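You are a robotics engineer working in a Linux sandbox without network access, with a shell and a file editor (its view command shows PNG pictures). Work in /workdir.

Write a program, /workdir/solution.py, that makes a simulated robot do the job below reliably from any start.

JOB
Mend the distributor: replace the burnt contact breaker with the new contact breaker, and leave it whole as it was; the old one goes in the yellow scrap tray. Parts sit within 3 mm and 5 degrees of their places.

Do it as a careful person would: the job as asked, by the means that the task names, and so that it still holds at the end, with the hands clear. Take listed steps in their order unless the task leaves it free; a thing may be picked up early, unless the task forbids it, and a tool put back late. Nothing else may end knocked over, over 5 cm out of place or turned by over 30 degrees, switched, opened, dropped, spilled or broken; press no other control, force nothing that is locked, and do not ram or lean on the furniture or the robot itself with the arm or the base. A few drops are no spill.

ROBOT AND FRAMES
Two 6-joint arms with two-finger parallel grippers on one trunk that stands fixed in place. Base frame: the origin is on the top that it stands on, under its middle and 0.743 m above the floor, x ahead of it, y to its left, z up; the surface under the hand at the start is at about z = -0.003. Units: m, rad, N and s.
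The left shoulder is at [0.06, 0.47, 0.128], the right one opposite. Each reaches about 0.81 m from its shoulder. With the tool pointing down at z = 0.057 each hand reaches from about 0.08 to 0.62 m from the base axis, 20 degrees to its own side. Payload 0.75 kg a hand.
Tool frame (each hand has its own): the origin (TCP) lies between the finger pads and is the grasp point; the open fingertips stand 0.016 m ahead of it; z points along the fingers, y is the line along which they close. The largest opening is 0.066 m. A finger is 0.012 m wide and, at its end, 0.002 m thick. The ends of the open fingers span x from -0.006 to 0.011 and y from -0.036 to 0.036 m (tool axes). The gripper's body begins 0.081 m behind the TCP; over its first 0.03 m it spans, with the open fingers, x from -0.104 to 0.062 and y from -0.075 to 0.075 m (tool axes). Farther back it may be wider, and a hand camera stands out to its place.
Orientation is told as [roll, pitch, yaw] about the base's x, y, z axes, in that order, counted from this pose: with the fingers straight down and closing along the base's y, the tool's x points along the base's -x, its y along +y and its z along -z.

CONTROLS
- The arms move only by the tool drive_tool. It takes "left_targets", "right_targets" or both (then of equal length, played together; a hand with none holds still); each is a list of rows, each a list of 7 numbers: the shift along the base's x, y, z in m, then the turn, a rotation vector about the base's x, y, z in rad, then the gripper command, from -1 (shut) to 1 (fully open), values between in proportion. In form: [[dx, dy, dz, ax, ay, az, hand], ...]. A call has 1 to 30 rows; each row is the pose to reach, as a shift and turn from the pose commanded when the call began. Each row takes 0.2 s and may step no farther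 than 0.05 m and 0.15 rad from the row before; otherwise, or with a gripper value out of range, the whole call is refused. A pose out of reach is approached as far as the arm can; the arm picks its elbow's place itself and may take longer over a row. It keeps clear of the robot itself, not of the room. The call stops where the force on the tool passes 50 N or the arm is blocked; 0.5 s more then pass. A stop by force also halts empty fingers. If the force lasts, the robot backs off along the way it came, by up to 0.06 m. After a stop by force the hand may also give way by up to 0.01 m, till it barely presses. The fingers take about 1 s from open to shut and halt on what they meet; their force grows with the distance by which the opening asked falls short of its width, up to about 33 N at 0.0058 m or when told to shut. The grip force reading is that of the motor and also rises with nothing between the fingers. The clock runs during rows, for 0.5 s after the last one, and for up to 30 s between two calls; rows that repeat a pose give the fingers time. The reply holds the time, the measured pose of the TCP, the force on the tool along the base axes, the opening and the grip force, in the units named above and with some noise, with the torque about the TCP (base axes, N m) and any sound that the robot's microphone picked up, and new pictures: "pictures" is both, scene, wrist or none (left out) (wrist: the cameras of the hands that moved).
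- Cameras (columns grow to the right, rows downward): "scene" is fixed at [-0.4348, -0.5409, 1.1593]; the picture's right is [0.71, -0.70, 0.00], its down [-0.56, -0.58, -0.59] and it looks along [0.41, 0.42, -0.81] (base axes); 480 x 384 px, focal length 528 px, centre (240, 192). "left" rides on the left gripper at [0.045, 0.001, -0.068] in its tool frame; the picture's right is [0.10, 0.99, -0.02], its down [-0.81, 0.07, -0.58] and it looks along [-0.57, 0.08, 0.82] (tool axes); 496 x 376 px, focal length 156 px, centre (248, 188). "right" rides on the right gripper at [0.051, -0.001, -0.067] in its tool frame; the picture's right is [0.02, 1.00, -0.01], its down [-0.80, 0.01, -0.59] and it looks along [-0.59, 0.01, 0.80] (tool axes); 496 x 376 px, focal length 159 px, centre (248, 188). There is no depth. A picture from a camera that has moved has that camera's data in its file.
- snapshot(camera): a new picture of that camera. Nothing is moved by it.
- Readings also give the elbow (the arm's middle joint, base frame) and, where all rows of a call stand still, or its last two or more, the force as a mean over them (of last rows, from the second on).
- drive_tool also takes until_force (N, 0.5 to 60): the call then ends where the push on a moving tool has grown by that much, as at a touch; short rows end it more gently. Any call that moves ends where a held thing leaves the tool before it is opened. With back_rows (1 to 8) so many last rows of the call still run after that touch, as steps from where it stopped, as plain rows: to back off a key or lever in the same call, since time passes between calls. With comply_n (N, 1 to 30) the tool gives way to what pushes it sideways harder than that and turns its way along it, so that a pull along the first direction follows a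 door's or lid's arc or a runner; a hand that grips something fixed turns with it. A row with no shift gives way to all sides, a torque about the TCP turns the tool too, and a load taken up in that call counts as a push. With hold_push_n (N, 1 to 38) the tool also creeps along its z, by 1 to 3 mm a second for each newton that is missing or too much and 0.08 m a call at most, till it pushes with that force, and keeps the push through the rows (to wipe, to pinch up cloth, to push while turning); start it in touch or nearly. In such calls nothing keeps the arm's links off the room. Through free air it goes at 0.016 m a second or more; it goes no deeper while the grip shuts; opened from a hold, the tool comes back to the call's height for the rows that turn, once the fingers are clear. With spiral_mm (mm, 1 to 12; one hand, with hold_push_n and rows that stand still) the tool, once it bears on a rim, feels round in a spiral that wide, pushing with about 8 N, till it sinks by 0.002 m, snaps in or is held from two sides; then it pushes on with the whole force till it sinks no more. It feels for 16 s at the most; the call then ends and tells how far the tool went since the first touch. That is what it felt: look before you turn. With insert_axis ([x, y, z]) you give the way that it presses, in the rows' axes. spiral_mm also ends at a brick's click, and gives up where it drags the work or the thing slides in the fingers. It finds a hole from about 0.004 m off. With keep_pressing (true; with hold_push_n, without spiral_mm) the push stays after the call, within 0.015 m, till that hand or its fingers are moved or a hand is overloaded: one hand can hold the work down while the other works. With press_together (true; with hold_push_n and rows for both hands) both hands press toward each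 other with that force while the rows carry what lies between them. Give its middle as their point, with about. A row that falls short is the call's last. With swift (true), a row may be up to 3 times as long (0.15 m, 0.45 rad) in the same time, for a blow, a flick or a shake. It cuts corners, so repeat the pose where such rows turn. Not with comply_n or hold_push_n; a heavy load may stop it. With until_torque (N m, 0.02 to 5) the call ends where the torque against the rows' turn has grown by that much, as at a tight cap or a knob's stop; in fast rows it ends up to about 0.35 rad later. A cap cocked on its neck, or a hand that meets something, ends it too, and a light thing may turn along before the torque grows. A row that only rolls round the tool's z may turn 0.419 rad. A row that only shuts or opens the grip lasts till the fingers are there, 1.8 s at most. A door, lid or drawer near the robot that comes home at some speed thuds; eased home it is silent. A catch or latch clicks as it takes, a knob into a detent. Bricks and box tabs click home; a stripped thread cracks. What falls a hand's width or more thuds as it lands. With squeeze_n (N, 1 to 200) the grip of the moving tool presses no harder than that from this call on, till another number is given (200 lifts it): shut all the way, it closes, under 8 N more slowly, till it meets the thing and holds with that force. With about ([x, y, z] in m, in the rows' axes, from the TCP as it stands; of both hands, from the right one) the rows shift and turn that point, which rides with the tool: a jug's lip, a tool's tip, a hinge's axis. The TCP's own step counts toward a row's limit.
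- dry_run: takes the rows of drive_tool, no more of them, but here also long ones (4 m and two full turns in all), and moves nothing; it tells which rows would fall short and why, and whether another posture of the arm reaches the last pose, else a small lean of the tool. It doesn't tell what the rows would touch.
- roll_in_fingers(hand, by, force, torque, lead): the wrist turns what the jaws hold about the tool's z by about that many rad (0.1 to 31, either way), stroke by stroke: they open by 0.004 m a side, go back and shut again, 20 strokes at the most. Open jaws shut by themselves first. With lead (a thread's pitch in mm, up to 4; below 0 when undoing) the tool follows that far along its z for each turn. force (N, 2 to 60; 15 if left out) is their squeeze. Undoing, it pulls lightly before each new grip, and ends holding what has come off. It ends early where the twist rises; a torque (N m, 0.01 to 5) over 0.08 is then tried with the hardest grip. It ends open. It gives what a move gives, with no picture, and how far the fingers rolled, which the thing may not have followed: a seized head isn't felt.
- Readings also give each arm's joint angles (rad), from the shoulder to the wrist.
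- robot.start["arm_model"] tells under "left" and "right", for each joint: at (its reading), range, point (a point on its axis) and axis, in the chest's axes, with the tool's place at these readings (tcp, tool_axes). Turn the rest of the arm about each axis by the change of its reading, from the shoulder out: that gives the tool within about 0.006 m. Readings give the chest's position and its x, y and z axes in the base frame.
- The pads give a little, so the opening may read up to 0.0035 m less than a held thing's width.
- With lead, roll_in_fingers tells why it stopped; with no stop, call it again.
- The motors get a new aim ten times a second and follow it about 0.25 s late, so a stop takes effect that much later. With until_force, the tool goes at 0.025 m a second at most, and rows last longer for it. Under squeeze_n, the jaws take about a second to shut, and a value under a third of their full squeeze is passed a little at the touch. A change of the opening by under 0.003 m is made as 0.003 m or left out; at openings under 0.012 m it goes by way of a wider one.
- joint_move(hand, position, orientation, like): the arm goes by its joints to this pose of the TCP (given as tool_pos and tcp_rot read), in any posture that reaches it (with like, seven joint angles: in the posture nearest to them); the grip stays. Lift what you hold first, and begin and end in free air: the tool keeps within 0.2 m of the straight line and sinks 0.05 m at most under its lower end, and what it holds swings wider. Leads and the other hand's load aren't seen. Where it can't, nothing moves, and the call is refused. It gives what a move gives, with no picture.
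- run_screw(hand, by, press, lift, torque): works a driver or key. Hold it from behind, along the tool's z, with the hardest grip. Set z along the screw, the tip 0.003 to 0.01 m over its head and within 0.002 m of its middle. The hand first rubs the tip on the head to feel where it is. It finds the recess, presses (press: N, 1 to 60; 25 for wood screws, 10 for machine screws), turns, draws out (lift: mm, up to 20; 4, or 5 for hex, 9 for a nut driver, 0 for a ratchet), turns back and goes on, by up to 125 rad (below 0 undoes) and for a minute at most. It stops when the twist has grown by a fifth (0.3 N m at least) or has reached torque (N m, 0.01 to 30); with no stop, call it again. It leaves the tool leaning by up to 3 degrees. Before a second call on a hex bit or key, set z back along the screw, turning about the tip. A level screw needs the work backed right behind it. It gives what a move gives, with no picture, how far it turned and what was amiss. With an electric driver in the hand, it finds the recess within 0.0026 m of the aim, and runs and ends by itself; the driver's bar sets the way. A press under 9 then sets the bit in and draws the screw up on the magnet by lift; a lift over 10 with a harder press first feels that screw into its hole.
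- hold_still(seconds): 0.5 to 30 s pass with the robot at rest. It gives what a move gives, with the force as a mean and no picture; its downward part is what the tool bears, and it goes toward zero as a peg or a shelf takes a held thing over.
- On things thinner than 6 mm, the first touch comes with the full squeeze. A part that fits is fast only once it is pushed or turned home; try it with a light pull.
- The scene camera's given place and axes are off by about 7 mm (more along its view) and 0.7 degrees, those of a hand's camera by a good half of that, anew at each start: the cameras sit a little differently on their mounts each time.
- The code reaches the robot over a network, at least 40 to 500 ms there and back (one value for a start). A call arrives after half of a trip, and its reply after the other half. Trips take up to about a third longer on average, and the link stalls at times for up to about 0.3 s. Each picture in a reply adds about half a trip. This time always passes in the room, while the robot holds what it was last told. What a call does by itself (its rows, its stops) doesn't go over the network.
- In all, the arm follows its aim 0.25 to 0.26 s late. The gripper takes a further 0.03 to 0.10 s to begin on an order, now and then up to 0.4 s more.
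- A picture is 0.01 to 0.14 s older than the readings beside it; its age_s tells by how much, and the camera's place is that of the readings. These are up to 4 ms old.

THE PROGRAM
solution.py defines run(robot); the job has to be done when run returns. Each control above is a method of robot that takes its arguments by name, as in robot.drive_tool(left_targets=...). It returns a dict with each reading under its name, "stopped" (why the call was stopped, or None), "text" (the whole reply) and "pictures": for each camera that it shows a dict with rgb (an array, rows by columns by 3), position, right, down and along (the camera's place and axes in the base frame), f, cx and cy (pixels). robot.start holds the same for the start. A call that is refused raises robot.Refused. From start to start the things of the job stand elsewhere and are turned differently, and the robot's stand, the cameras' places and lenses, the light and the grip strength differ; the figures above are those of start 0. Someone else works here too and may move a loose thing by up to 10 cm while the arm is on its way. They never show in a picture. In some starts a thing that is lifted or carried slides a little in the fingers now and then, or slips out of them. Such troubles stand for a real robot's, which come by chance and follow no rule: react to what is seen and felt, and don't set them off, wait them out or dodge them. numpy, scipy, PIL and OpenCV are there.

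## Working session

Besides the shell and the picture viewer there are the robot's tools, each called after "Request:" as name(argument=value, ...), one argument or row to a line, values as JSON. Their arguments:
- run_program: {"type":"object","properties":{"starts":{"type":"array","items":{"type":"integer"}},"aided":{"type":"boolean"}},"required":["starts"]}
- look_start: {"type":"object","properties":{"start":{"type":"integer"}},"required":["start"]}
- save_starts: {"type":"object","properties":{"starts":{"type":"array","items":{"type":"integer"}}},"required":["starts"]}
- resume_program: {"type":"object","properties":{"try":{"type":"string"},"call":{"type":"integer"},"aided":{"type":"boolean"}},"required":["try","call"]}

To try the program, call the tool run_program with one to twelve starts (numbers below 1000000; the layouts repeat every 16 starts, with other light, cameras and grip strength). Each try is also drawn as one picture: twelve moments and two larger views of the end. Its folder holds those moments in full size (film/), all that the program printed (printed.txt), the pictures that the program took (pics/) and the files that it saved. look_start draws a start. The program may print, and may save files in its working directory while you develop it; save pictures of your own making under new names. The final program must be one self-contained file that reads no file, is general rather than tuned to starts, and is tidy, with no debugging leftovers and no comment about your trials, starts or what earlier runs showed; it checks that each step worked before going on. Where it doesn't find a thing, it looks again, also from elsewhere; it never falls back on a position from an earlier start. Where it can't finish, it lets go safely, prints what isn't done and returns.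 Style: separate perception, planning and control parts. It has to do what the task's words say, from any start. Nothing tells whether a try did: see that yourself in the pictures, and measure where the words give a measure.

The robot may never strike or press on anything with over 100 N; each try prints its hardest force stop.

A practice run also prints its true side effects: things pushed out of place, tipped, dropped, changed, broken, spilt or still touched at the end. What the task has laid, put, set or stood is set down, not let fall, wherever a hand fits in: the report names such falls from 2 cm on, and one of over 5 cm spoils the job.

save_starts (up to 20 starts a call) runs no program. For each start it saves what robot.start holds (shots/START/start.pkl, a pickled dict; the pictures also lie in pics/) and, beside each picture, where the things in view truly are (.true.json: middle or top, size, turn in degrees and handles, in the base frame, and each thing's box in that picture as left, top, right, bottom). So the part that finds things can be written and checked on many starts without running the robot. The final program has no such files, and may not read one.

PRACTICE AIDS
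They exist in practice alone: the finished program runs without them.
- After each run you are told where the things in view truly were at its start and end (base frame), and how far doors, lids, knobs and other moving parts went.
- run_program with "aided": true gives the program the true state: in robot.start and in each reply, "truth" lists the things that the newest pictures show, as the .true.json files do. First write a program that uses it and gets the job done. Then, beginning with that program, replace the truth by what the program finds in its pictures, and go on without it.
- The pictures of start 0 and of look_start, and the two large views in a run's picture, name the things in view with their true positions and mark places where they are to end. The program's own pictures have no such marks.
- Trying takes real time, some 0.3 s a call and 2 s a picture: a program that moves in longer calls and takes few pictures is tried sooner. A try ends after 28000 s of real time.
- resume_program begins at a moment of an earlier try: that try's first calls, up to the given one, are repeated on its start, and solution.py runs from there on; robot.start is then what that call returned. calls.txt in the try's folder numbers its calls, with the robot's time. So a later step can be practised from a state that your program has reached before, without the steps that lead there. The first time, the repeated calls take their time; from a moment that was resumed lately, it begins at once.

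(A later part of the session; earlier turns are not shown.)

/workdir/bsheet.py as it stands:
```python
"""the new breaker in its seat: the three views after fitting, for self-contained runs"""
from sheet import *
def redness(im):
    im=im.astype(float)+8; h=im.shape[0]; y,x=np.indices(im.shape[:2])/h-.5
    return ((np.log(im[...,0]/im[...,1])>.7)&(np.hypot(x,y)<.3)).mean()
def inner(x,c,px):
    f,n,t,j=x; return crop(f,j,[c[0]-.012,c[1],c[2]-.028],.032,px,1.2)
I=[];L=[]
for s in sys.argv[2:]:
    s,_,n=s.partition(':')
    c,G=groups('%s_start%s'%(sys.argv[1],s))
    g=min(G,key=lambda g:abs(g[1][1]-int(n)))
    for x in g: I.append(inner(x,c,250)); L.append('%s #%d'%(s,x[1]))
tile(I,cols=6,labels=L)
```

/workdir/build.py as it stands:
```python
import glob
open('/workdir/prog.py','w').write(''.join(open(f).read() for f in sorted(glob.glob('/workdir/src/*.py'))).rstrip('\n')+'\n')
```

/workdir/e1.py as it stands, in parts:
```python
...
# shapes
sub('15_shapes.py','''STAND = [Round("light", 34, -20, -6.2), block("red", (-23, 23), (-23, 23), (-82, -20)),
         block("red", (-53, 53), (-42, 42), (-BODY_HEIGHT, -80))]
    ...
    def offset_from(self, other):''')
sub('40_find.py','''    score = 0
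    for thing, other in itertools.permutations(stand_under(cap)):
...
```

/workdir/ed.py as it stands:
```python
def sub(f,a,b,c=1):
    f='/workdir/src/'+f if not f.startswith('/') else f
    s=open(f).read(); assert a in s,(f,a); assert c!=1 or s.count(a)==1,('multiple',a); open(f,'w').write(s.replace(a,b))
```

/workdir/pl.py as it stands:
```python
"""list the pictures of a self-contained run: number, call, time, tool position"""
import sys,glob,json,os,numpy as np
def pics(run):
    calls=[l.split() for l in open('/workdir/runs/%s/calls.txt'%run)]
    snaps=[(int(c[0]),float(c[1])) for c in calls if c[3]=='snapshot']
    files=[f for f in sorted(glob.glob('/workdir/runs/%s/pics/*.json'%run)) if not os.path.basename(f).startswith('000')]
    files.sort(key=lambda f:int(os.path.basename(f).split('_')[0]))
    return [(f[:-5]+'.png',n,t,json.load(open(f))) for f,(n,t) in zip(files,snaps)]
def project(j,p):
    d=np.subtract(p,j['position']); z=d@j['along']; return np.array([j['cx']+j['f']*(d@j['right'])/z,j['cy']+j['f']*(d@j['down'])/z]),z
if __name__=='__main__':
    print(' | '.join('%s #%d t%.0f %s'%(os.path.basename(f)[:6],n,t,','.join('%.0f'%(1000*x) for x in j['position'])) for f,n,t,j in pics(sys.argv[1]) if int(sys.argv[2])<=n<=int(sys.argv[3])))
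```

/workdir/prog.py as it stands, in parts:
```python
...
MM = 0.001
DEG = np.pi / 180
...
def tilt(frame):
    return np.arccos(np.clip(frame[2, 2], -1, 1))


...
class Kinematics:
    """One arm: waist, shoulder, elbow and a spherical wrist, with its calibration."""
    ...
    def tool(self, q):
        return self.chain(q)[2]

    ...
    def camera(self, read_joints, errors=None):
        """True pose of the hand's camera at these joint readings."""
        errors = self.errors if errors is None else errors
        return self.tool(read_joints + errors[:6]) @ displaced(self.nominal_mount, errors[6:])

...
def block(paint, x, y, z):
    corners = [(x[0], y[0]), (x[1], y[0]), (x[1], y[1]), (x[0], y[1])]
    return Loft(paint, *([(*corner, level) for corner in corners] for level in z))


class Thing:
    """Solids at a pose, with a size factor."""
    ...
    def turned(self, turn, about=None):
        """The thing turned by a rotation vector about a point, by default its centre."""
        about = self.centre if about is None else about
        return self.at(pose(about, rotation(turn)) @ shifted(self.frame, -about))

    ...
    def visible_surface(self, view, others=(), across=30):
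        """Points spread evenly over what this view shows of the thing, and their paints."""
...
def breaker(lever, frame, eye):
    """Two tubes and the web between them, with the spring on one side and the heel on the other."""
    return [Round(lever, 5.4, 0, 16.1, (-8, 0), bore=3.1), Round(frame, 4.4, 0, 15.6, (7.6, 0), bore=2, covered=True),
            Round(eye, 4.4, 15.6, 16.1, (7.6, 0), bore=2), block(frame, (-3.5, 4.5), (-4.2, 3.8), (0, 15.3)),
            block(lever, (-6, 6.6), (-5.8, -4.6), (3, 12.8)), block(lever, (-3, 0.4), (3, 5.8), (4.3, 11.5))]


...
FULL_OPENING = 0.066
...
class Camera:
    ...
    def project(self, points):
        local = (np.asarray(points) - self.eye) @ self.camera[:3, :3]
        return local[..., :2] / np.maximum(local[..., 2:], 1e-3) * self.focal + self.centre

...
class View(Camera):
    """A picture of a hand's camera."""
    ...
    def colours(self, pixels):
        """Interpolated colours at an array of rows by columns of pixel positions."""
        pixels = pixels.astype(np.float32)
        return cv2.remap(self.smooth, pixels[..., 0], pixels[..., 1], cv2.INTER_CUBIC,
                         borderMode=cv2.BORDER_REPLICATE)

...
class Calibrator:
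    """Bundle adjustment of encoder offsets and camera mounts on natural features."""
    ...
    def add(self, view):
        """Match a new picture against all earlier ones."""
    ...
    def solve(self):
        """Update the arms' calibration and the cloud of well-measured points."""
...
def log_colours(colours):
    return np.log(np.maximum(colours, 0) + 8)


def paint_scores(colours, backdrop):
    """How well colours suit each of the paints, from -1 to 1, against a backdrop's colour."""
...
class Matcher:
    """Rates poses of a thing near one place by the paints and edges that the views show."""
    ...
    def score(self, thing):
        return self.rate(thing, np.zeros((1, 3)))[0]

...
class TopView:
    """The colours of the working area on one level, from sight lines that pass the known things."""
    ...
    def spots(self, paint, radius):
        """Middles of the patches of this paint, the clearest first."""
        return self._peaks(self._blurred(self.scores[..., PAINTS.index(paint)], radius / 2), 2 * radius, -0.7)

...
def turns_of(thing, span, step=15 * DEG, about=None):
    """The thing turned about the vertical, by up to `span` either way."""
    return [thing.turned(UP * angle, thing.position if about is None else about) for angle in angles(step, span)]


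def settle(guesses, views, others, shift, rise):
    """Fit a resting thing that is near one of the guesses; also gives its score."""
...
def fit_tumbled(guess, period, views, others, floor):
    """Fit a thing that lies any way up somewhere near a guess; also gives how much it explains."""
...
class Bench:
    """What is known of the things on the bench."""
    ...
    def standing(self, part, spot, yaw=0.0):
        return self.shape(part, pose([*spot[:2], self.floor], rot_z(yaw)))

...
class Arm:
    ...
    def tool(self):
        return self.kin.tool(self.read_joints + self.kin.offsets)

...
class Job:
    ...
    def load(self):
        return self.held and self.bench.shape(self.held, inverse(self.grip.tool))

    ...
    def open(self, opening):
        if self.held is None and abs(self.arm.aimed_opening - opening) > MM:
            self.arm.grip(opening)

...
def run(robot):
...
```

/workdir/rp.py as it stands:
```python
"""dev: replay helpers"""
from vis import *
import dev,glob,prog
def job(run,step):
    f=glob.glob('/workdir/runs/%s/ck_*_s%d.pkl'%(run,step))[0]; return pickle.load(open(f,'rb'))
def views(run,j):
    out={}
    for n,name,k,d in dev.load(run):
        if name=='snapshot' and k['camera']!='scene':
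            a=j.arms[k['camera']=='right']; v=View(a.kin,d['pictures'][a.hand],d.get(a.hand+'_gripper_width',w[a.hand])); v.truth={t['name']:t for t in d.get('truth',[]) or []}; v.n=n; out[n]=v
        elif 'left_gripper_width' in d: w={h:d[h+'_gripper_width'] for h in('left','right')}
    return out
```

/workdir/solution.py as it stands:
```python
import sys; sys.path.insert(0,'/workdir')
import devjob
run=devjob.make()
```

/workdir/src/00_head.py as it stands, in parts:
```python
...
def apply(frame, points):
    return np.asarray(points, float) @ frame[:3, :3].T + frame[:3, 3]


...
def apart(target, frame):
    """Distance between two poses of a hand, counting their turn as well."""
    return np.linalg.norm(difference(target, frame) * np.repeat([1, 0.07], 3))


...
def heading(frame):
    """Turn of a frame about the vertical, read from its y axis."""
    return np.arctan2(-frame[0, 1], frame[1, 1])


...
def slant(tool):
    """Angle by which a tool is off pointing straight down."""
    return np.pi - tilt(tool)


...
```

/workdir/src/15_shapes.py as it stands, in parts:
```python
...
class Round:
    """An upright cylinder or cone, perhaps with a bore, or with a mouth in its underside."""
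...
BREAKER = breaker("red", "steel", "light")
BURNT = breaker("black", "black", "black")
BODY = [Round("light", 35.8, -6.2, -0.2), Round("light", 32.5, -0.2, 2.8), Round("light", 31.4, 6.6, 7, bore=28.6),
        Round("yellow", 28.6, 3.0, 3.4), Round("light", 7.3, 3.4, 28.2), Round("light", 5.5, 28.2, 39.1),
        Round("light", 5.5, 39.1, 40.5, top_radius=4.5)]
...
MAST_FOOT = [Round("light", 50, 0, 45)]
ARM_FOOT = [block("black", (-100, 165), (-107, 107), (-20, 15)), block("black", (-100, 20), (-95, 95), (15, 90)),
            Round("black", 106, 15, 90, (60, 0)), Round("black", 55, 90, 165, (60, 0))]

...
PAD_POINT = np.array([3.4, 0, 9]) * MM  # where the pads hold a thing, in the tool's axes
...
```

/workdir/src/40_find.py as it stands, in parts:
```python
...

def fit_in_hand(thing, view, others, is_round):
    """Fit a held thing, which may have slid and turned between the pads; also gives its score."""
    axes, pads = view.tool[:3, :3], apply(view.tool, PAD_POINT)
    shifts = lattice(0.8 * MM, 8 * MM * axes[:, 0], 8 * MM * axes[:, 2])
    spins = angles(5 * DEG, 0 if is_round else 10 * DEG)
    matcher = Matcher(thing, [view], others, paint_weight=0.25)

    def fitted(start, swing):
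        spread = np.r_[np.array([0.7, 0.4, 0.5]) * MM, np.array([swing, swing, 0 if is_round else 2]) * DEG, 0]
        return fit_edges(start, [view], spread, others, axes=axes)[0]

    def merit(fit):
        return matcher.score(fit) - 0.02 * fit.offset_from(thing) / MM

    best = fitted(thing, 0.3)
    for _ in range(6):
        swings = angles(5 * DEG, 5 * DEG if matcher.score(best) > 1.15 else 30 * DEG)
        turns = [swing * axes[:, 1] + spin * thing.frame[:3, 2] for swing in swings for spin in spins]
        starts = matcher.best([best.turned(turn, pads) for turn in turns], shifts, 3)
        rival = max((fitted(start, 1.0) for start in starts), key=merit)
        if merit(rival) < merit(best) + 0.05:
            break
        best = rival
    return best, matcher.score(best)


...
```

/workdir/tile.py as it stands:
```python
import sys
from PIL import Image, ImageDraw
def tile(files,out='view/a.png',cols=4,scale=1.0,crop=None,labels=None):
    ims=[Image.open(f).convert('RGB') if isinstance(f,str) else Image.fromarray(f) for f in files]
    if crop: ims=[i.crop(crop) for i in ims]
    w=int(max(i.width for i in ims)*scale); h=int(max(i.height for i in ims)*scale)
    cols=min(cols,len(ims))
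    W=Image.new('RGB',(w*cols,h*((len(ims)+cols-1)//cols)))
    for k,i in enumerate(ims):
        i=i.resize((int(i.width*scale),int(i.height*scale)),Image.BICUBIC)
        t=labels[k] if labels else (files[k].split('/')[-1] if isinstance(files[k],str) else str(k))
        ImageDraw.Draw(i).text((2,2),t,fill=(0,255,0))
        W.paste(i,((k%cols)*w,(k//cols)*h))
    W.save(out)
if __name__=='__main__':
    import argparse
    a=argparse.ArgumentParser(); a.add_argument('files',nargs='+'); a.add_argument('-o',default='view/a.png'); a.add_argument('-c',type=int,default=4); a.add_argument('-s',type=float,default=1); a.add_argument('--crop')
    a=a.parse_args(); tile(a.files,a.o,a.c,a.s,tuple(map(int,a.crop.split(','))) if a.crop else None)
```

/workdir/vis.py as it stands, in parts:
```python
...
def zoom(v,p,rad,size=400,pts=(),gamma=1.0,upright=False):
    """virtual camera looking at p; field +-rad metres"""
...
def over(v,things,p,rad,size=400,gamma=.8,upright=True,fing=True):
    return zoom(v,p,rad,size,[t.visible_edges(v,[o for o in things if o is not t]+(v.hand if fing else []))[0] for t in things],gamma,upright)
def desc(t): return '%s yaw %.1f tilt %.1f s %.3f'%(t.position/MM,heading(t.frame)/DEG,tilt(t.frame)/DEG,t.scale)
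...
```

View /workdir/view/a.png

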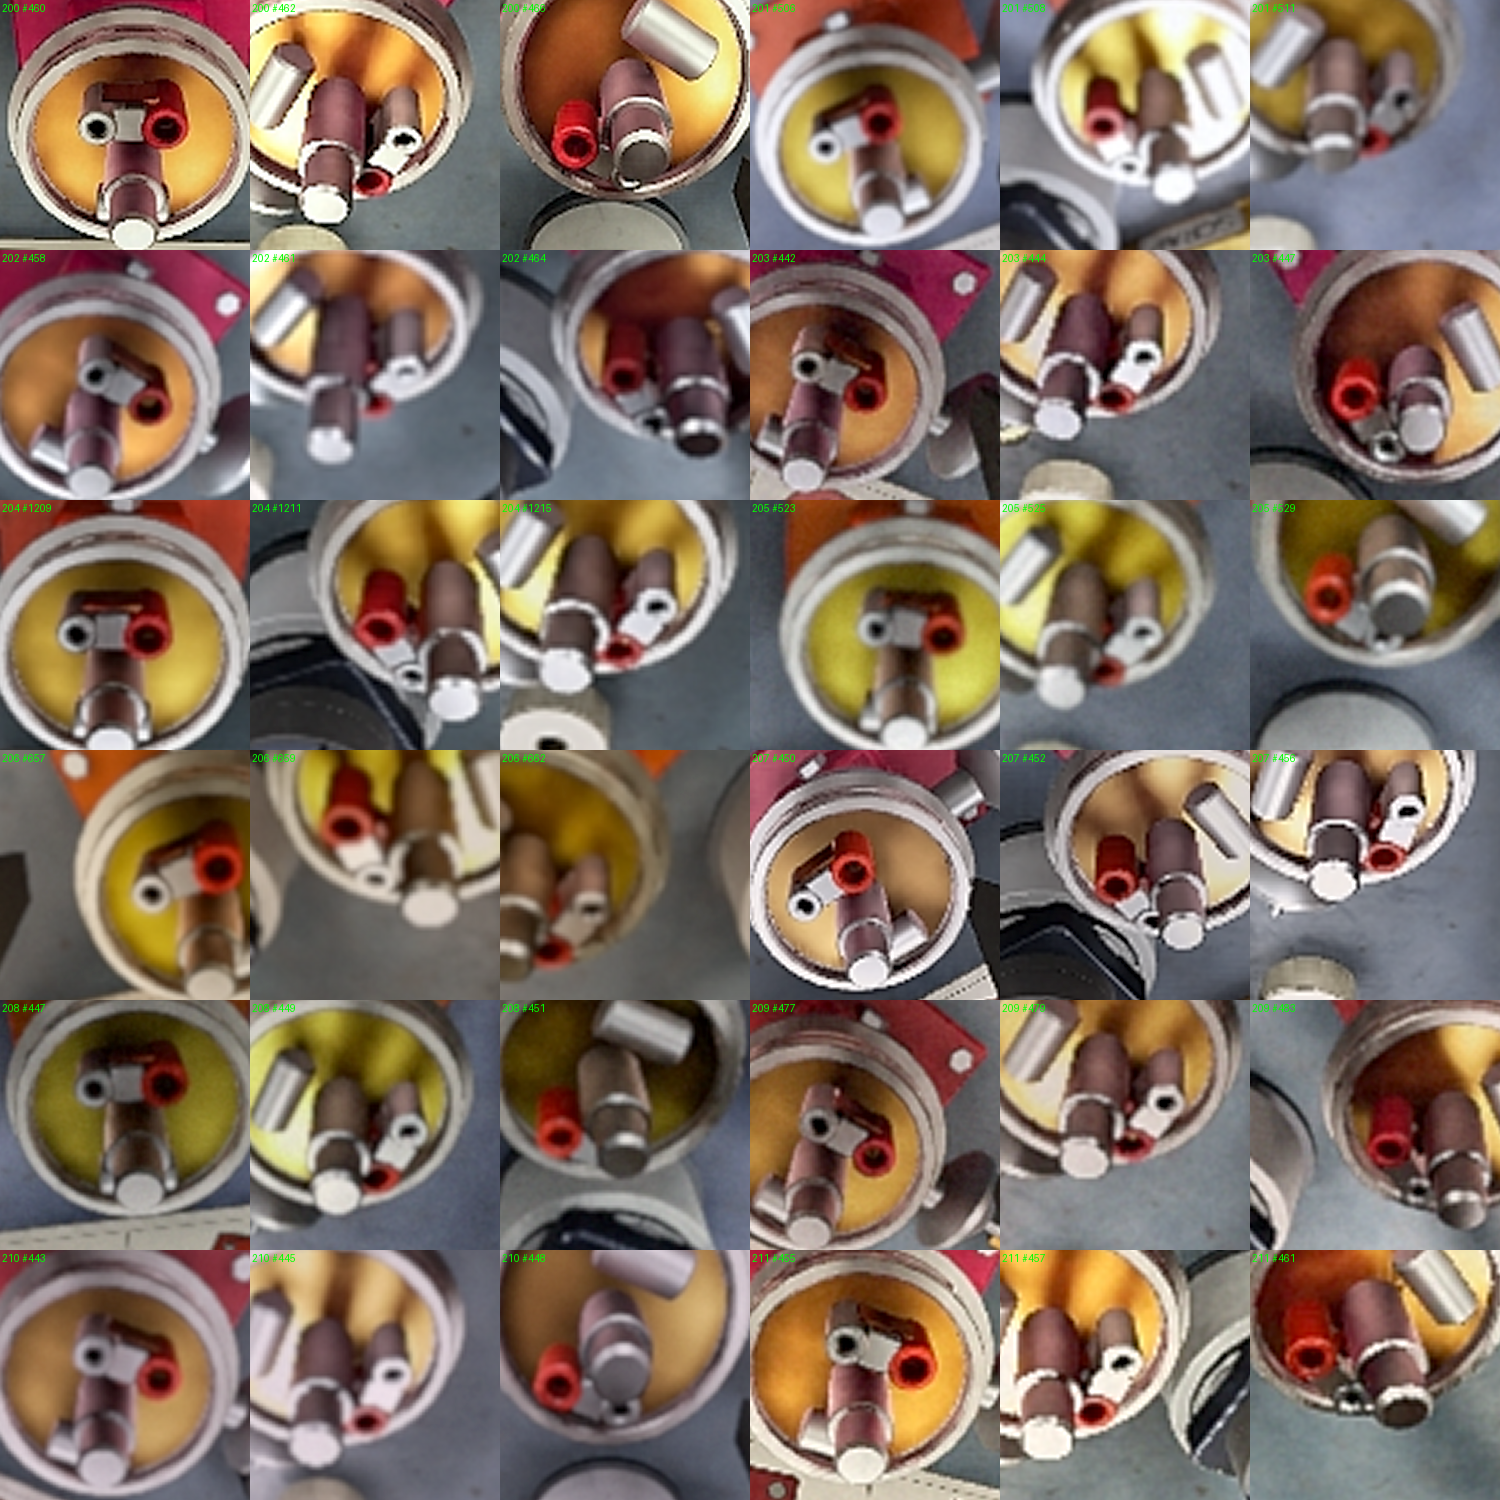

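Request:
save_starts(
  starts=[200,201,202,203,204,205,206,207,208,209,210,211],
)

```text
shots/200: start.pkl, pics/000_scene.true.json, pics/000_right.true.json, pics/000_left.true.json
shots/201: start.pkl, pics/000_scene.true.json, pics/000_right.true.json, pics/000_left.true.json
shots/202: start.pkl, pics/000_scene.true.json, pics/000_right.true.json, pics/000_left.true.json
shots/203: start.pkl, pics/000_scene.true.json, pics/000_right.true.json, pics/000_left.true.json
shots/204: start.pkl, pics/000_scene.true.json, pics/000_right.true.json, pics/000_left.true.json
shots/205: start.pkl, pics/000_scene.true.json, pics/000_right.true.json, pics/000_left.true.json
shots/206: start.pkl, pics/000_scene.true.json, pics/000_right.true.json, pics/000_left.true.json
shots/207: start.pkl, pics/000_scene.true.json, pics/000_right.true.json, pics/000_left.true.json
shots/208: start.pkl, pics/000_scene.true.json, pics/000_right.true.json, pics/000_left.true.json
shots/209: start.pkl, pics/000_scene.true.json, pics/000_right.true.json, pics/000_left.true.json
shots/210: start.pkl, pics/000_scene.true.json, pics/000_right.true.json, pics/000_left.true.json
shots/211: start.pkl, pics/000_scene.true.json, pics/000_right.true.json, pics/000_left.true.json
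```

```bash
cd /workdir; cat > off.py <<'E'
"""dev: rebuild calibration, bench and views of a self-contained run from its pictures"""
from vis import *
import pl,sys,os
from PIL import Image
def offline(run):
    f='surv/%s.pkl'%run
    P=pl.pics(run)
    def view(kins,x):
        fn,n,t,j=x; hand='left' if 'left' in fn else 'right'
        v=View(kins[hand],{**j,'rgb':np.array(Image.open(fn).convert('RGB'))},FULL_OPENING); v.n=n; return v
    if not os.path.exists(f):
        start=pickle.load(open('shots/%s/start.pkl'%run.split('start')[1],'rb'))
        kins={h:Kinematics(start,h) for h in('left','right')}
        c=Calibrator(kins.values())
        for x in P:
            if x[1]<=64: c.add(view(kins,x))
        c.solve(); pickle.dump((kins,Bench(c.views,c.cloud)),open(f,'wb'))
    kins,b=pickle.load(open(f,'rb'))
    return b,{x[1]:view(kins,x) for x in P if x[1]>64}
if __name__=='__main__':
    for s in sys.argv[2:]:
        b,V=offline('%s_start%s'%(sys.argv[1],s)); print(s,desc(b.breaker.thing),len(V),flush=True)
E
(python off.py 038 200 201 202 203 204 205 & python off.py 038 206 207 208 209 210 211; wait)
```

```text
200 [191.02 -20.05  -8.68] yaw 101.1 tilt 0.0 s 1.086 89
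206 [ 71.29 -73.95  -4.81] yaw 110.3 tilt 0.0 s 1.027 140
201 [183.88 157.57  -2.76] yaw -153.3 tilt 0.0 s 1.019 88
207 [ 91.93 213.46  -1.26] yaw 106.8 tilt 0.0 s 1.024 100
202 [ 129.73 -145.46   -3.92] yaw 139.0 tilt 0.0 s 1.030 127
208 [  -0.50 -134.21   -3.64] yaw -172.3 tilt 0.0 s 1.002 87
203 [ 92.65 -92.86  -9.43] yaw 47.8 tilt 0.0 s 1.053 86
209 [  21.01 -219.12   -5.92] yaw 69.7 tilt 0.0 s 1.093 116
204 [146.53  17.50  -9.23] yaw -71.5 tilt 0.0 s 1.038 231
210 [  16.15 -122.17   -7.18] yaw 132.7 tilt 0.0 s 1.096 85
205 [ 73.83 -90.84  -7.34] yaw -19.2 tilt 0.0 s 1.027 120
211 [  17.19 -103.58   -1.05] yaw -133.9 tilt 0.0 s 1.075 129
```

```bash
cd /workdir && cat > t82.py <<'E'
from off import *
import rp,re
def groups(V):
    G=[];last=None
    for n,v in V.items():
        if not .085<v.eye[2]<.25: last=None; continue
        if last is not None and n-last.n<=6 and np.linalg.norm(v.eye-last.eye)>.03: G[-1].append(v)
        else: G.append([v])
        last=v
    return [g for g in G if 3<=len(g)<=5]
D=[]
for s in sys.argv[2:]:
    run=s
    if run.startswith('038'): b,V=offline(run)
    else:
        j=rp.job(run,1); b=j.bench; V={n:v for n,v in rp.views(run,j).items() if n>64}
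    fixed=[*b.mounts,*b.stand,b.leaflet,b.body]
    for g in groups(V):
        if g[0].n<350: continue
        A=sum(np.eye(3)-np.outer(v.camera[:3,2],v.camera[:3,2]) for v in g)
        mid=np.median([v.tool[:3,3] for v in g],0)
        if min(v.tool[2,3] for v in g)>.09: continue
        sp=[p for p in TopView(g,b.floor+11*MM,fixed).spots('red',5.5*MM)[:6] if np.hypot(*(p-mid)[:2])<.05]
        if not sp: continue
        th,sc=settle(turns_of(b.standing(b.breaker,sp[0]),np.pi),g,fixed,16*MM,2*MM)
        if run in('038_start204','040_start231') and 1.0<sc:
            th,_=fit_tumbled(th,2*np.pi,g,fixed,b.floor); sc=Matcher(th,g,fixed).score(th)
        print(run,[v.n for v in g],desc(th),'%.2f'%sc,flush=True)
        if sc>1.4: D.append((run,th,g,fixed))
pickle.dump(D,open('flip%s.pkl'%sys.argv[1],'wb'))
E
(python t82.py a 038_start20{0,1,2,3,4,5,6,7,8,9} > a.log & python t82.py b 038_start21{0,1} 040_start2{04,28,29,31} > b.log; wait); cat a.log b.log
```

```text
038_start200 [735, 737, 740, 743] [ 162.89 -168.48   -5.66] yaw -30.1 tilt 0.0 s 1.086 1.40
038_start201 [788, 790, 793, 796] [  62.39 -130.29   -0.03] yaw 29.8 tilt 0.0 s 1.019 1.10
038_start202 [853, 855, 859, 862] [  77.65 -203.87   -4.34] yaw -176.3 tilt 0.0 s 1.030 0.28
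038_start203 [727, 729, 732, 735] [ 167.47 -191.14   -5.51] yaw -29.7 tilt 0.0 s 1.053 1.20
038_start204 [450, 454, 457, 461] [110.09 -44.47  -9.26] yaw -60.6 tilt 0.6 s 1.038 2.23
038_start204 [645, 647, 651, 654, 657] [130.05 -87.22  -3.79] yaw 35.1 tilt 91.8 s 1.038 2.04
038_start204 [700, 702, 704, 706, 712] [127.65 -83.53  -4.15] yaw 11.4 tilt 91.7 s 1.038 1.97
038_start204 [782, 785, 789, 791, 794] [130.72 -87.37  -4.13] yaw 51.4 tilt 90.9 s 1.038 1.98
038_start204 [849, 851, 853, 855, 861] [135.20 -80.29  -8.93] yaw 124.7 tilt 0.0 s 1.038 0.99
038_start204 [932, 934, 938, 941] [128.20 -79.96  -4.00] yaw -16.9 tilt 91.9 s 1.038 1.95
038_start204 [995, 997, 1000, 1003, 1006] [133.33 -80.06  -9.33] yaw -111.5 tilt 0.3 s 1.038 2.22
038_start204 [1615, 1617, 1620, 1623] [  84.32 -185.83   -6.78] yaw -0.2 tilt 0.0 s 1.038 0.69
038_start205 [818, 820, 823, 826] [  56.69 -158.69   -6.35] yaw 0.0 tilt 0.0 s 1.027 0.52
038_start206 [379, 385, 387, 390] [161.10 242.78  -5.25] yaw -136.6 tilt 0.0 s 1.027 1.15
038_start206 [943, 945, 949, 952] [ 152.25 -236.57   -1.72] yaw -29.5 tilt 0.0 s 1.027 0.90
038_start207 [856, 858, 861, 864] [  82.83 -167.10    2.92] yaw 0.3 tilt 0.0 s 1.024 1.38
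038_start208 [730, 732, 735, 738] [ 141.73 -219.69   -0.15] yaw -29.9 tilt 0.0 s 1.002 1.11
038_start209 [850, 852, 855, 858] [ 185.74 -251.30   -1.80] yaw -30.9 tilt 0.0 s 1.093 1.41
038_start210 [715, 717, 720, 723] [ 116.64 -138.27   -6.76] yaw -171.5 tilt 0.0 s 1.096 0.39
038_start211 [899, 901, 904, 907] [ 157.04 -276.31   -0.77] yaw -105.1 tilt 0.0 s 1.075 0.18
040_start204 [441, 444, 447, 451] [111.32 -46.26 -10.10] yaw -61.3 tilt 0.0 s 1.037 2.28
040_start204 [832, 834, 837, 840] [  82.83 -186.52   -5.90] yaw 1.3 tilt 0.0 s 1.037 1.04
040_start228 [456, 459, 462, 465, 470] [ 95.56 175.99   0.40] yaw 88.5 tilt 0.0 s 1.160 2.09
040_start228 [828, 830, 832, 834] [  35.07 -208.40    3.09] yaw -0.3 tilt 0.0 s 1.160 1.36
040_start229 [923, 925, 927, 929] [ 199.70 -259.71    1.85] yaw -29.6 tilt 0.0 s 1.150 1.03
040_start231 [506, 509, 512, 515] [177.45  21.15  -5.16] yaw -115.7 tilt 1.3 s 1.073 2.08
040_start231 [670, 676, 678] [175.57 247.33  -4.62] yaw -139.2 tilt 0.0 s 1.073 1.00
040_start231 [1151, 1153, 1156, 1158] [ 126.90 -107.37   -4.39] yaw 178.1 tilt 0.0 s 1.073 0.68
```

```bash
cd /workdir && cat > t82.py <<'E'
from off import *
import rp,re
D=[]
EX={'038_start204':[((450,461),(110,-44)),((647,657),(130,-87)),((700,706),(128,-84)),((785,794),(130,-87)),((849,855),(135,-80)),((932,941),(128,-80)),((997,1006),(133,-80)),((1091,1098),(133,-50)),((1101,1110),(133,-80))],
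    '040_start231':[((468,477),(178,20)),((483,491),(178,20)),((509,515),(178,20)),((616,626),(211,223)),((632,643),(211,223)),((706,714),(55,179))],
    '040_start204':[((444,451),(111,-46))],'040_start228':[((459,465),(95,176))]}
for run in sys.argv[2:]:
    if run.startswith('038'): b,V=offline(run)
    else:
        j=rp.job(run,1); b=j.bench; V={n:v for n,v in rp.views(run,j).items() if n>64}
    fixed=[*b.mounts,*b.stand,b.leaflet,b.body]; L=[v for v in V.values() if v.n>340]; t0=b.breaker.thing
    for g in zip(L,L[1:],L[2:]):
        if g[2].n-g[0].n<=12 and max(np.linalg.norm(v.eye-t0.centre) for v in g)<.21:
            th,sc=settle(turns_of(t0,np.pi),g,fixed,6*MM,2*MM)
            if sc>1.6: print(run,[v.n for v in g],desc(th),'%.2f'%sc,flush=True); D.append((run,th,g,fixed)); break
    for (a,c),p in EX.get(run,[]):
        g=[v for v in L if a<=v.n<=c]
        th,_=fit_tumbled(b.standing(b.breaker,np.array(p)*MM),2*np.pi,g,fixed,b.floor); sc=Matcher(th,g,fixed).score(th)
        print(run,[v.n for v in g],desc(th),'%.2f'%sc,flush=True)
        if sc>1.4: D.append((run,th,g,fixed))
pickle.dump(D,open('flip%s.pkl'%sys.argv[1],'wb'))
E
(python t82.py a 038_start20{0,1,2,3,4,5,6,7} > a.log 2>&1 & python t82.py b 038_start2{08,09,10,11} 040_start2{04,28,29,31} > b.log 2>&1; wait); cat a.log b.log
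```

```text
Still running in the background as job /tmp/bash_jobs.1000/5099294c7500 (pid 5325).
```

```bash
cd /workdir; while [ ! -f /tmp/bash_jobs.1000/5099294c7500/rc ] && pgrep -f t82.py >/dev/null; do sleep 5; done; cat a.log b.log
```

```text
038_start200 [357, 360, 362] [190.32 -19.69  -8.78] yaw 100.9 tilt 0.0 s 1.086 2.47
038_start201 [400, 404, 408] [184.41 156.85  -3.52] yaw -151.3 tilt 0.0 s 1.019 2.18
038_start202 [354, 358, 361] [ 130.34 -146.06   -3.84] yaw 138.9 tilt 0.0 s 1.030 2.30
038_start203 [345, 348, 351] [ 92.70 -93.46  -9.58] yaw 45.1 tilt 0.0 s 1.053 2.14
038_start204 [387, 390, 393] [146.70  17.00  -9.89] yaw -70.7 tilt 0.0 s 1.038 1.89
038_start204 [450, 454, 457, 461] [110.08 -44.51  -9.25] yaw -60.7 tilt 0.7 s 1.038 2.23
038_start204 [647, 651, 654, 657] [130.04 -87.19  -3.89] yaw 39.7 tilt 91.5 s 1.038 2.09
038_start204 [700, 702, 704, 706] [127.60 -83.43  -4.14] yaw 9.0 tilt 92.3 s 1.038 1.91
038_start204 [785, 789, 791, 794] [130.84 -87.40  -4.29] yaw 55.6 tilt 90.6 s 1.038 2.02
038_start204 [849, 851, 853, 855] [127.78 -82.83  -4.05] yaw 15.1 tilt 91.6 s 1.038 1.91
038_start204 [932, 934, 938, 941] [128.20 -79.96  -4.00] yaw -16.8 tilt 91.9 s 1.038 1.95
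038_start204 [997, 1000, 1003, 1006] [133.38 -80.09  -9.20] yaw -111.6 tilt 0.4 s 1.038 2.27
038_start204 [1091, 1094, 1096, 1098] [105.08 -38.05  -9.23] yaw -150.9 tilt 2.4 s 1.038 2.03
038_start204 [1101, 1104, 1107, 1110] [113.31 -42.91   8.29] yaw 97.1 tilt 178.3 s 1.038 1.22
038_start205 [412, 414, 417] [ 73.77 -90.51  -7.27] yaw -20.4 tilt 0.0 s 1.027 2.13
038_start206 [571, 576, 579] [ 70.48 -73.80  -4.47] yaw 111.0 tilt 0.0 s 1.027 2.20
038_start207 [375, 378, 381] [ 91.62 213.07  -1.12] yaw 105.9 tilt 0.0 s 1.024 2.21
038_start208 [349, 352, 354] [  -0.60 -134.12   -4.59] yaw -174.5 tilt 0.0 s 1.002 2.34
038_start209 [364, 366, 368] [  20.67 -218.79   -5.66] yaw 71.0 tilt 0.0 s 1.093 2.26
038_start210 [343, 346, 349] [  16.28 -121.67   -7.83] yaw 133.8 tilt 0.0 s 1.096 2.65
038_start211 [368, 371, 374] [  17.62 -103.29   -1.63] yaw -134.6 tilt 0.0 s 1.075 2.05
040_start204 [381, 384, 387] [146.79  17.07  -9.63] yaw -71.3 tilt 0.0 s 1.037 1.89
040_start204 [444, 447, 451] [111.25 -46.02 -10.26] yaw -60.8 tilt 1.3 s 1.037 2.27
040_start228 [379, 381, 386] [44.47 84.18  0.72] yaw 54.8 tilt 0.0 s 1.160 2.24
040_start228 [459, 462, 465] [ 95.48 176.16   0.37] yaw 89.1 tilt 1.0 s 1.160 2.23
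040_start229 [423, 427, 431] [212.30 -46.13  -0.65] yaw 27.0 tilt 0.0 s 1.150 2.32
040_start231 [382, 386, 390] [172.20 107.93  -5.59] yaw -116.3 tilt 0.0 s 1.073 2.12
040_start231 [468, 473, 477] [178.31  20.11  -5.36] yaw -115.8 tilt 1.4 s 1.073 2.26
040_start231 [483, 487, 491] [177.99  20.24  -5.96] yaw -115.6 tilt 1.5 s 1.073 2.30
040_start231 [509, 512, 515] [177.44  21.20  -5.18] yaw -116.0 tilt 1.5 s 1.073 2.12
040_start231 [616, 620, 624, 626] [211.08 223.99  -5.01] yaw 126.6 tilt 1.5 s 1.073 2.11
040_start231 [632, 636, 640, 643] [211.11 223.79  12.10] yaw -53.1 tilt 178.5 s 1.073 2.17
040_start231 [706, 709, 711, 714] [ 54.88 179.45  -5.69] yaw 58.8 tilt 0.6 s 1.073 2.07
```

```bash
cd /workdir && cp prog.py solution.py; cat > t83.py <<'E'
from vis import *
from PIL import Image
D=pickle.load(open('flipa.pkl','rb'))+pickle.load(open('flipb.pkl','rb'))
END=[block("red",(2,6),(-5.8,-4.6),(3,12.8))]
def ev(th,views,others):
    tot=0;cnt=0;out=[]
    for v in views:
        pts,_=Thing(END,th.frame,th.scale).visible_surface(v,[th,*others,*v.hand])
        if len(pts):
            c=v.colours(v.project(pts)[None])[0]
            s=paint_scores(c,c[0])[:,:2].max(1); l=log_colours(c)
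            tot+=s.sum(); cnt+=len(s); out.append('%d:%.2f/%.2f'%(len(s),np.median(l[:,0]-l[:,1]),np.median(l[:,0]-l[:,2])))
    return '%5.0f '%tot+' '.join(out)
I=[];L=[]
for run,th,g,o in D:
    tw=th.turned(np.pi*th.frame[:3,0])
    print(run[-3:],g[0].n,'tilt %.0f'%(tilt(th.frame)/DEG),'| A',ev(th,g,o),'| B',ev(tw,g,o))
    if 45<tilt(th.frame)/DEG<135:
        for v in g[:4]: I.append(over(v,[th],th.centre,.02,300)); L.append(str(v.n))
tile(I,cols=4,labels=L)
E
python t83.py
```

```text
200 357 tilt 0 | A   -22 9:0.00/0.10 17:0.09/0.21 | B   -63 58:0.04/0.08 19:0.00/0.05
201 400 tilt 0 | A    29 52:0.36/0.39 54:0.53/0.60 18:0.09/0.07 | B   -27 40:0.07/-0.05
202 354 tilt 0 | A   -17 30:0.31/0.28 16:0.09/0.07 | B  -117 17:-0.05/-0.13 56:0.11/0.15 52:-0.00/-0.07
203 345 tilt 0 | A    40 49:0.67/1.05 5:0.03/0.02 | B   -81 22:-0.01/-0.03 62:0.01/0.02
204 387 tilt 0 | A    26 73:0.50/0.79 39:0.25/0.25 | B   -79 15:-0.05/-0.09 85:0.01/-0.10
204 450 tilt 1 | A    90 18:0.30/0.54 54:0.43/0.68 73:0.65/0.87 | B   -90 27:-0.21/-0.24 4:-0.07/-0.04 67:0.05/0.06 1:-0.07/-0.03
204 647 tilt 92 | A     0  | B  -311 104:-0.04/-0.00 41:-0.03/-0.00 94:0.01/0.09 96:-0.05/-0.01
204 700 tilt 92 | A     0  | B  -291 75:-0.04/0.02 79:-0.05/-0.01 76:0.00/0.09 89:0.01/0.09
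204 785 tilt 91 | A     0  | B  -296 41:-0.03/-0.01 97:-0.05/-0.01 67:-0.03/0.01 111:-0.05/-0.01
204 849 tilt 92 | A     0  | B  -268 70:-0.02/0.03 81:-0.04/0.00 70:-0.01/0.05 76:0.02/0.13
204 932 tilt 92 | A     0  | B  -254 72:-0.03/0.02 78:-0.03/0.01 38:-0.04/0.01 94:0.09/0.19
204 997 tilt 0 | A   122 5:0.02/0.08 95:0.58/0.76 73:0.66/0.90 | B   -91 68:-0.09/-0.10 39:0.17/0.18 7:-0.13/-0.09
204 1091 tilt 2 | A    26 38:0.57/0.71 1:-0.01/0.07 6:0.19/0.33 | B   -79 18:-0.12/-0.09 31:0.25/0.27 46:-0.09/-0.10 11:-0.15/-0.14
205 412 tilt 0 | A   108 84:0.52/0.89 32:0.27/0.42 96:0.50/0.74 | B   -24 24:-0.09/-0.19
206 571 tilt 0 | A   -15 18:0.10/0.22 | B   -63 62:0.13/0.22 49:0.16/0.23
207 375 tilt 0 | A   125 46:0.66/0.97 95:0.69/0.99 | B   -14 45:0.23/0.11 3:0.01/-0.01
208 349 tilt 0 | A    -8 8:0.03/0.06 | B   -65 45:0.24/0.19 61:-0.06/-0.14
209 364 tilt 0 | A     5 3:0.74/1.00 2:0.67/0.83 | B     0 
210 343 tilt 0 | A    56 68:0.66/0.96 11:0.16/0.10 | B   -56 57:-0.02/-0.13
211 368 tilt 0 | A    57 33:0.31/0.42 61:0.85/1.20 | B   -72 77:0.08/0.08 3:-0.02/0.03 5:-0.00/0.04
204 381 tilt 0 | A    28 35:0.34/0.35 42:0.52/0.62 | B   -44 65:0.17/0.04 14:-0.02/-0.07
204 444 tilt 1 | A    98 62:0.54/0.75 72:0.49/0.62 | B   -61 9:-0.09/-0.04 51:0.04/0.03 6:-0.06/-0.03
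228 379 tilt 0 | A    -5 24:0.29/0.25 | B  -147 63:0.16/0.08 77:0.09/-0.04 42:0.01/-0.11
228 459 tilt 1 | A    62 77:0.62/0.95 6:0.15/0.10 | B  -138 61:0.08/0.02 86:0.03/-0.05
229 423 tilt 0 | A    59 85:0.73/0.93 15:0.06/0.13 | B   -40 64:0.19/0.32
231 382 tilt 0 | A    60 16:-0.04/-0.04 67:0.60/0.91 43:0.46/0.71 | B   -66 46:-0.10/-0.15 21:-0.11/-0.13
231 468 tilt 1 | A    42 2:-0.03/-0.02 54:0.64/0.94 1:-0.02/-0.01 | B   -60 68:-0.02/-0.10 12:-0.10/-0.11 41:0.59/0.59
231 483 tilt 1 | A    28 2:-0.02/-0.00 47:0.63/0.95 9:-0.04/-0.03 | B   -40 47:-0.05/-0.14 13:-0.09/-0.10 40:0.66/0.64
231 509 tilt 2 | A    39 44:0.79/1.10 3:-0.01/0.02 1:0.05/0.08 | B   -45 9:-0.01/0.01 37:0.41/0.47 55:0.01/-0.01
231 616 tilt 1 | A  -113 28:-0.09/-0.13 90:-0.02/-0.05 1:-0.04/-0.03 | B    71 24:-0.04/-0.02 81:0.56/0.89 68:0.53/0.85
231 632 tilt 179 | A   115 20:0.04/0.05 100:0.60/0.99 92:0.56/0.89 | B  -160 36:-0.07/-0.10 130:0.02/-0.00 2:-0.04/-0.02
231 706 tilt 1 | A   -83 73:0.01/-0.01 5:-0.02/-0.02 11:-0.06/-0.08 | B   103 47:0.50/0.80 56:0.62/0.97 40:0.43/0.60
```

View /workdir/view/a.png

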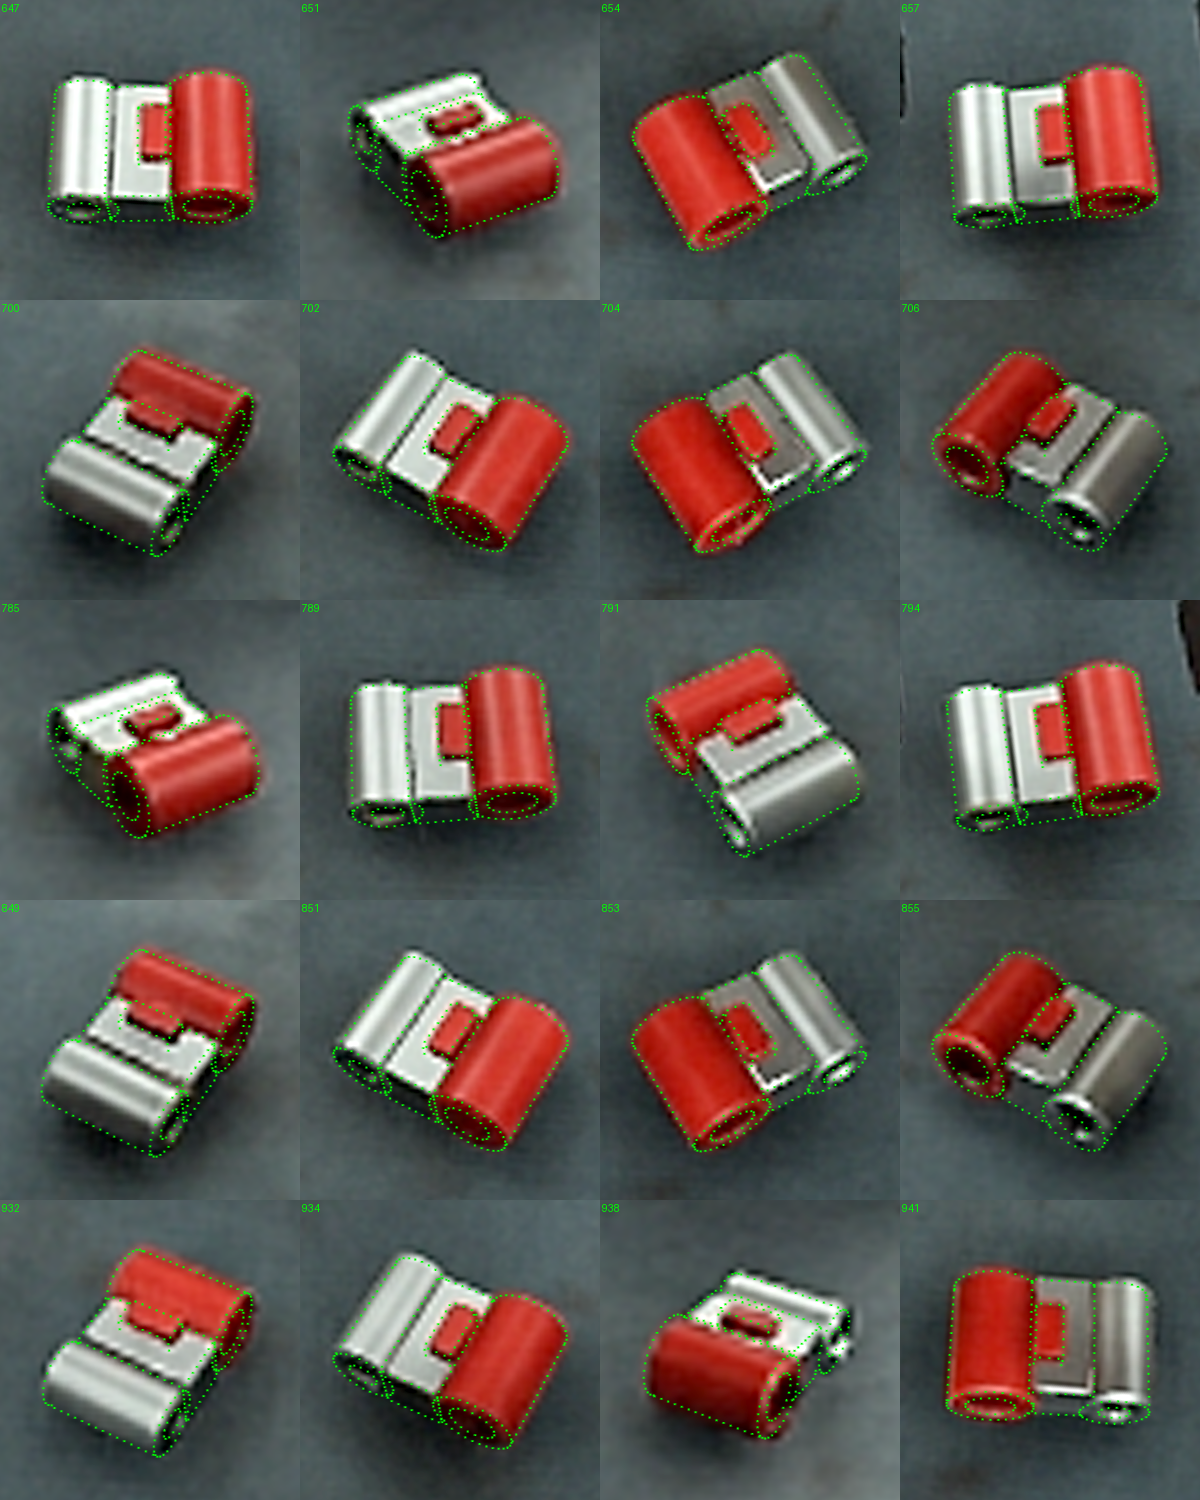

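```bash
cd /workdir && cat ed.py && python - <<'E'
from ed import sub
sub('15_shapes.py','''BURNT = breaker("black", "black", "black")
''','''BURNT = breaker("black", "black", "black")
SPRING_END = [block("red", (2, 6), (-5.8, -4.6), (3, 12.8))]  # the flank opposite to it is bare steel
''')
sub('15_shapes.py','''ARM_FOOT = [block("black", (-100, 165), (-107, 107), (-20, 15)), block("black", (-100, 20), (-95, 95), (15, 90)),
            Round("black", 106, 15, 90, (60, 0)),''','''ARM_FOOT = [block("black", (-100, 165), (-107, 107), (0, 6)), block("black", (-100, 20), (-95, 95), (6, 90)),
            Round("black", 106, 6, 90, (60, 0)),''')
sub('40_find.py','''def fit_in_hand(''','''def right_way_up(thing, views, others):
    """The new breaker as it is, or turned over: only the side of its copper spring tells these apart."""
    def copper(candidate):
        total = 0.0
        for view in views:
            spring = Thing(SPRING_END, candidate.frame, candidate.scale)
            points, _ = spring.visible_surface(view, [candidate, *others, *view.hand])
            if len(points):
                colours = view.colours(view.project(points)[None])[0]
                total += paint_scores(colours, colours.mean(0))[:, :2].max(1).sum()
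        return total

    turned_over = thing.turned(np.pi * thing.frame[:3, 0])
    return turned_over if copper(turned_over) > copper(thing) + 20 else thing


def fit_in_hand(''')
E
cat > t84.py <<'E'
from off import *
b,V=offline('038_start204')
I=[];L=[]
for n,v in V.items():
    if 657<n<997 and not any(a<=n<=c for a,c in((700,706),(785,794),(849,855),(932,941))):
        print(n,'L' if v.kin.shoulder[1]>0 else 'R',v.tool[:3,3]/MM,'slant %.0f'%(slant(v.tool)/DEG),'yaw %.0f'%(heading(v.tool)/DEG),'cant %.2f'%v.tool[2,1])
        I.append(zoom(v,apply(v.tool,PAD_POINT),0.035,250,[],0.8,False)); L.append(str(n))
tile(I,cols=6,labels=L)
E
python build.py; python t84.py
```

```text
def sub(f,a,b,c=1):
    f='/workdir/src/'+f if not f.startswith('/') else f
    s=open(f).read(); assert a in s,(f,a); assert c!=1 or s.count(a)==1,('multiple',a); open(f,'w').write(s.replace(a,b))
662 R [137.12 -74.99  19.88] slant 4 yaw 61 cant -0.06
678 R [132.75 -73.42  25.62] slant 3 yaw 62 cant -0.05
680 R [139.46 -77.12  26.43] slant 0 yaw 30 cant 0.00
712 R [162.94 -81.31  27.23] slant 44 yaw 14 cant 0.06
726 R [154.67 -76.15  13.49] slant 44 yaw 14 cant 0.06
742 R [147.08 -76.84  23.88] slant 43 yaw 14 cant 0.06
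751 R [151.03 -86.07  35.65] slant 56 yaw 163 cant -0.04
753 R [144.99 -70.05  40.86] slant 24 yaw 65 cant 0.22
782 R [134.56 -78.12  36.68] slant 1 yaw -150 cant 0.02
810 R [136.24 -76.50  19.00] slant 4 yaw 63 cant -0.06
827 R [134.72 -71.28  26.51] slant 3 yaw 63 cant -0.05
829 R [140.21 -76.59  26.32] slant 1 yaw 30 cant -0.00
861 R [164.09 -80.68  26.67] slant 43 yaw 14 cant 0.05
881 R [155.96 -75.67  13.14] slant 43 yaw 14 cant 0.05
899 R [146.26 -75.92  24.12] slant 43 yaw 13 cant 0.06
905 R [146.78 -81.22  34.37] slant 27 yaw 3 cant 0.16
946 R [162.57 -77.21  31.09] slant 42 yaw 1 cant -0.10
954 R [155.66 -78.54  14.99] slant 42 yaw 1 cant -0.11
970 R [148.89 -77.53  23.42] slant 42 yaw 1 cant -0.08
974 R [146.54 -84.20  29.66] slant 55 yaw 151 cant 0.04
995 R [234.55 -80.10  40.60] slant 0 yaw -180 cant 0.00
```

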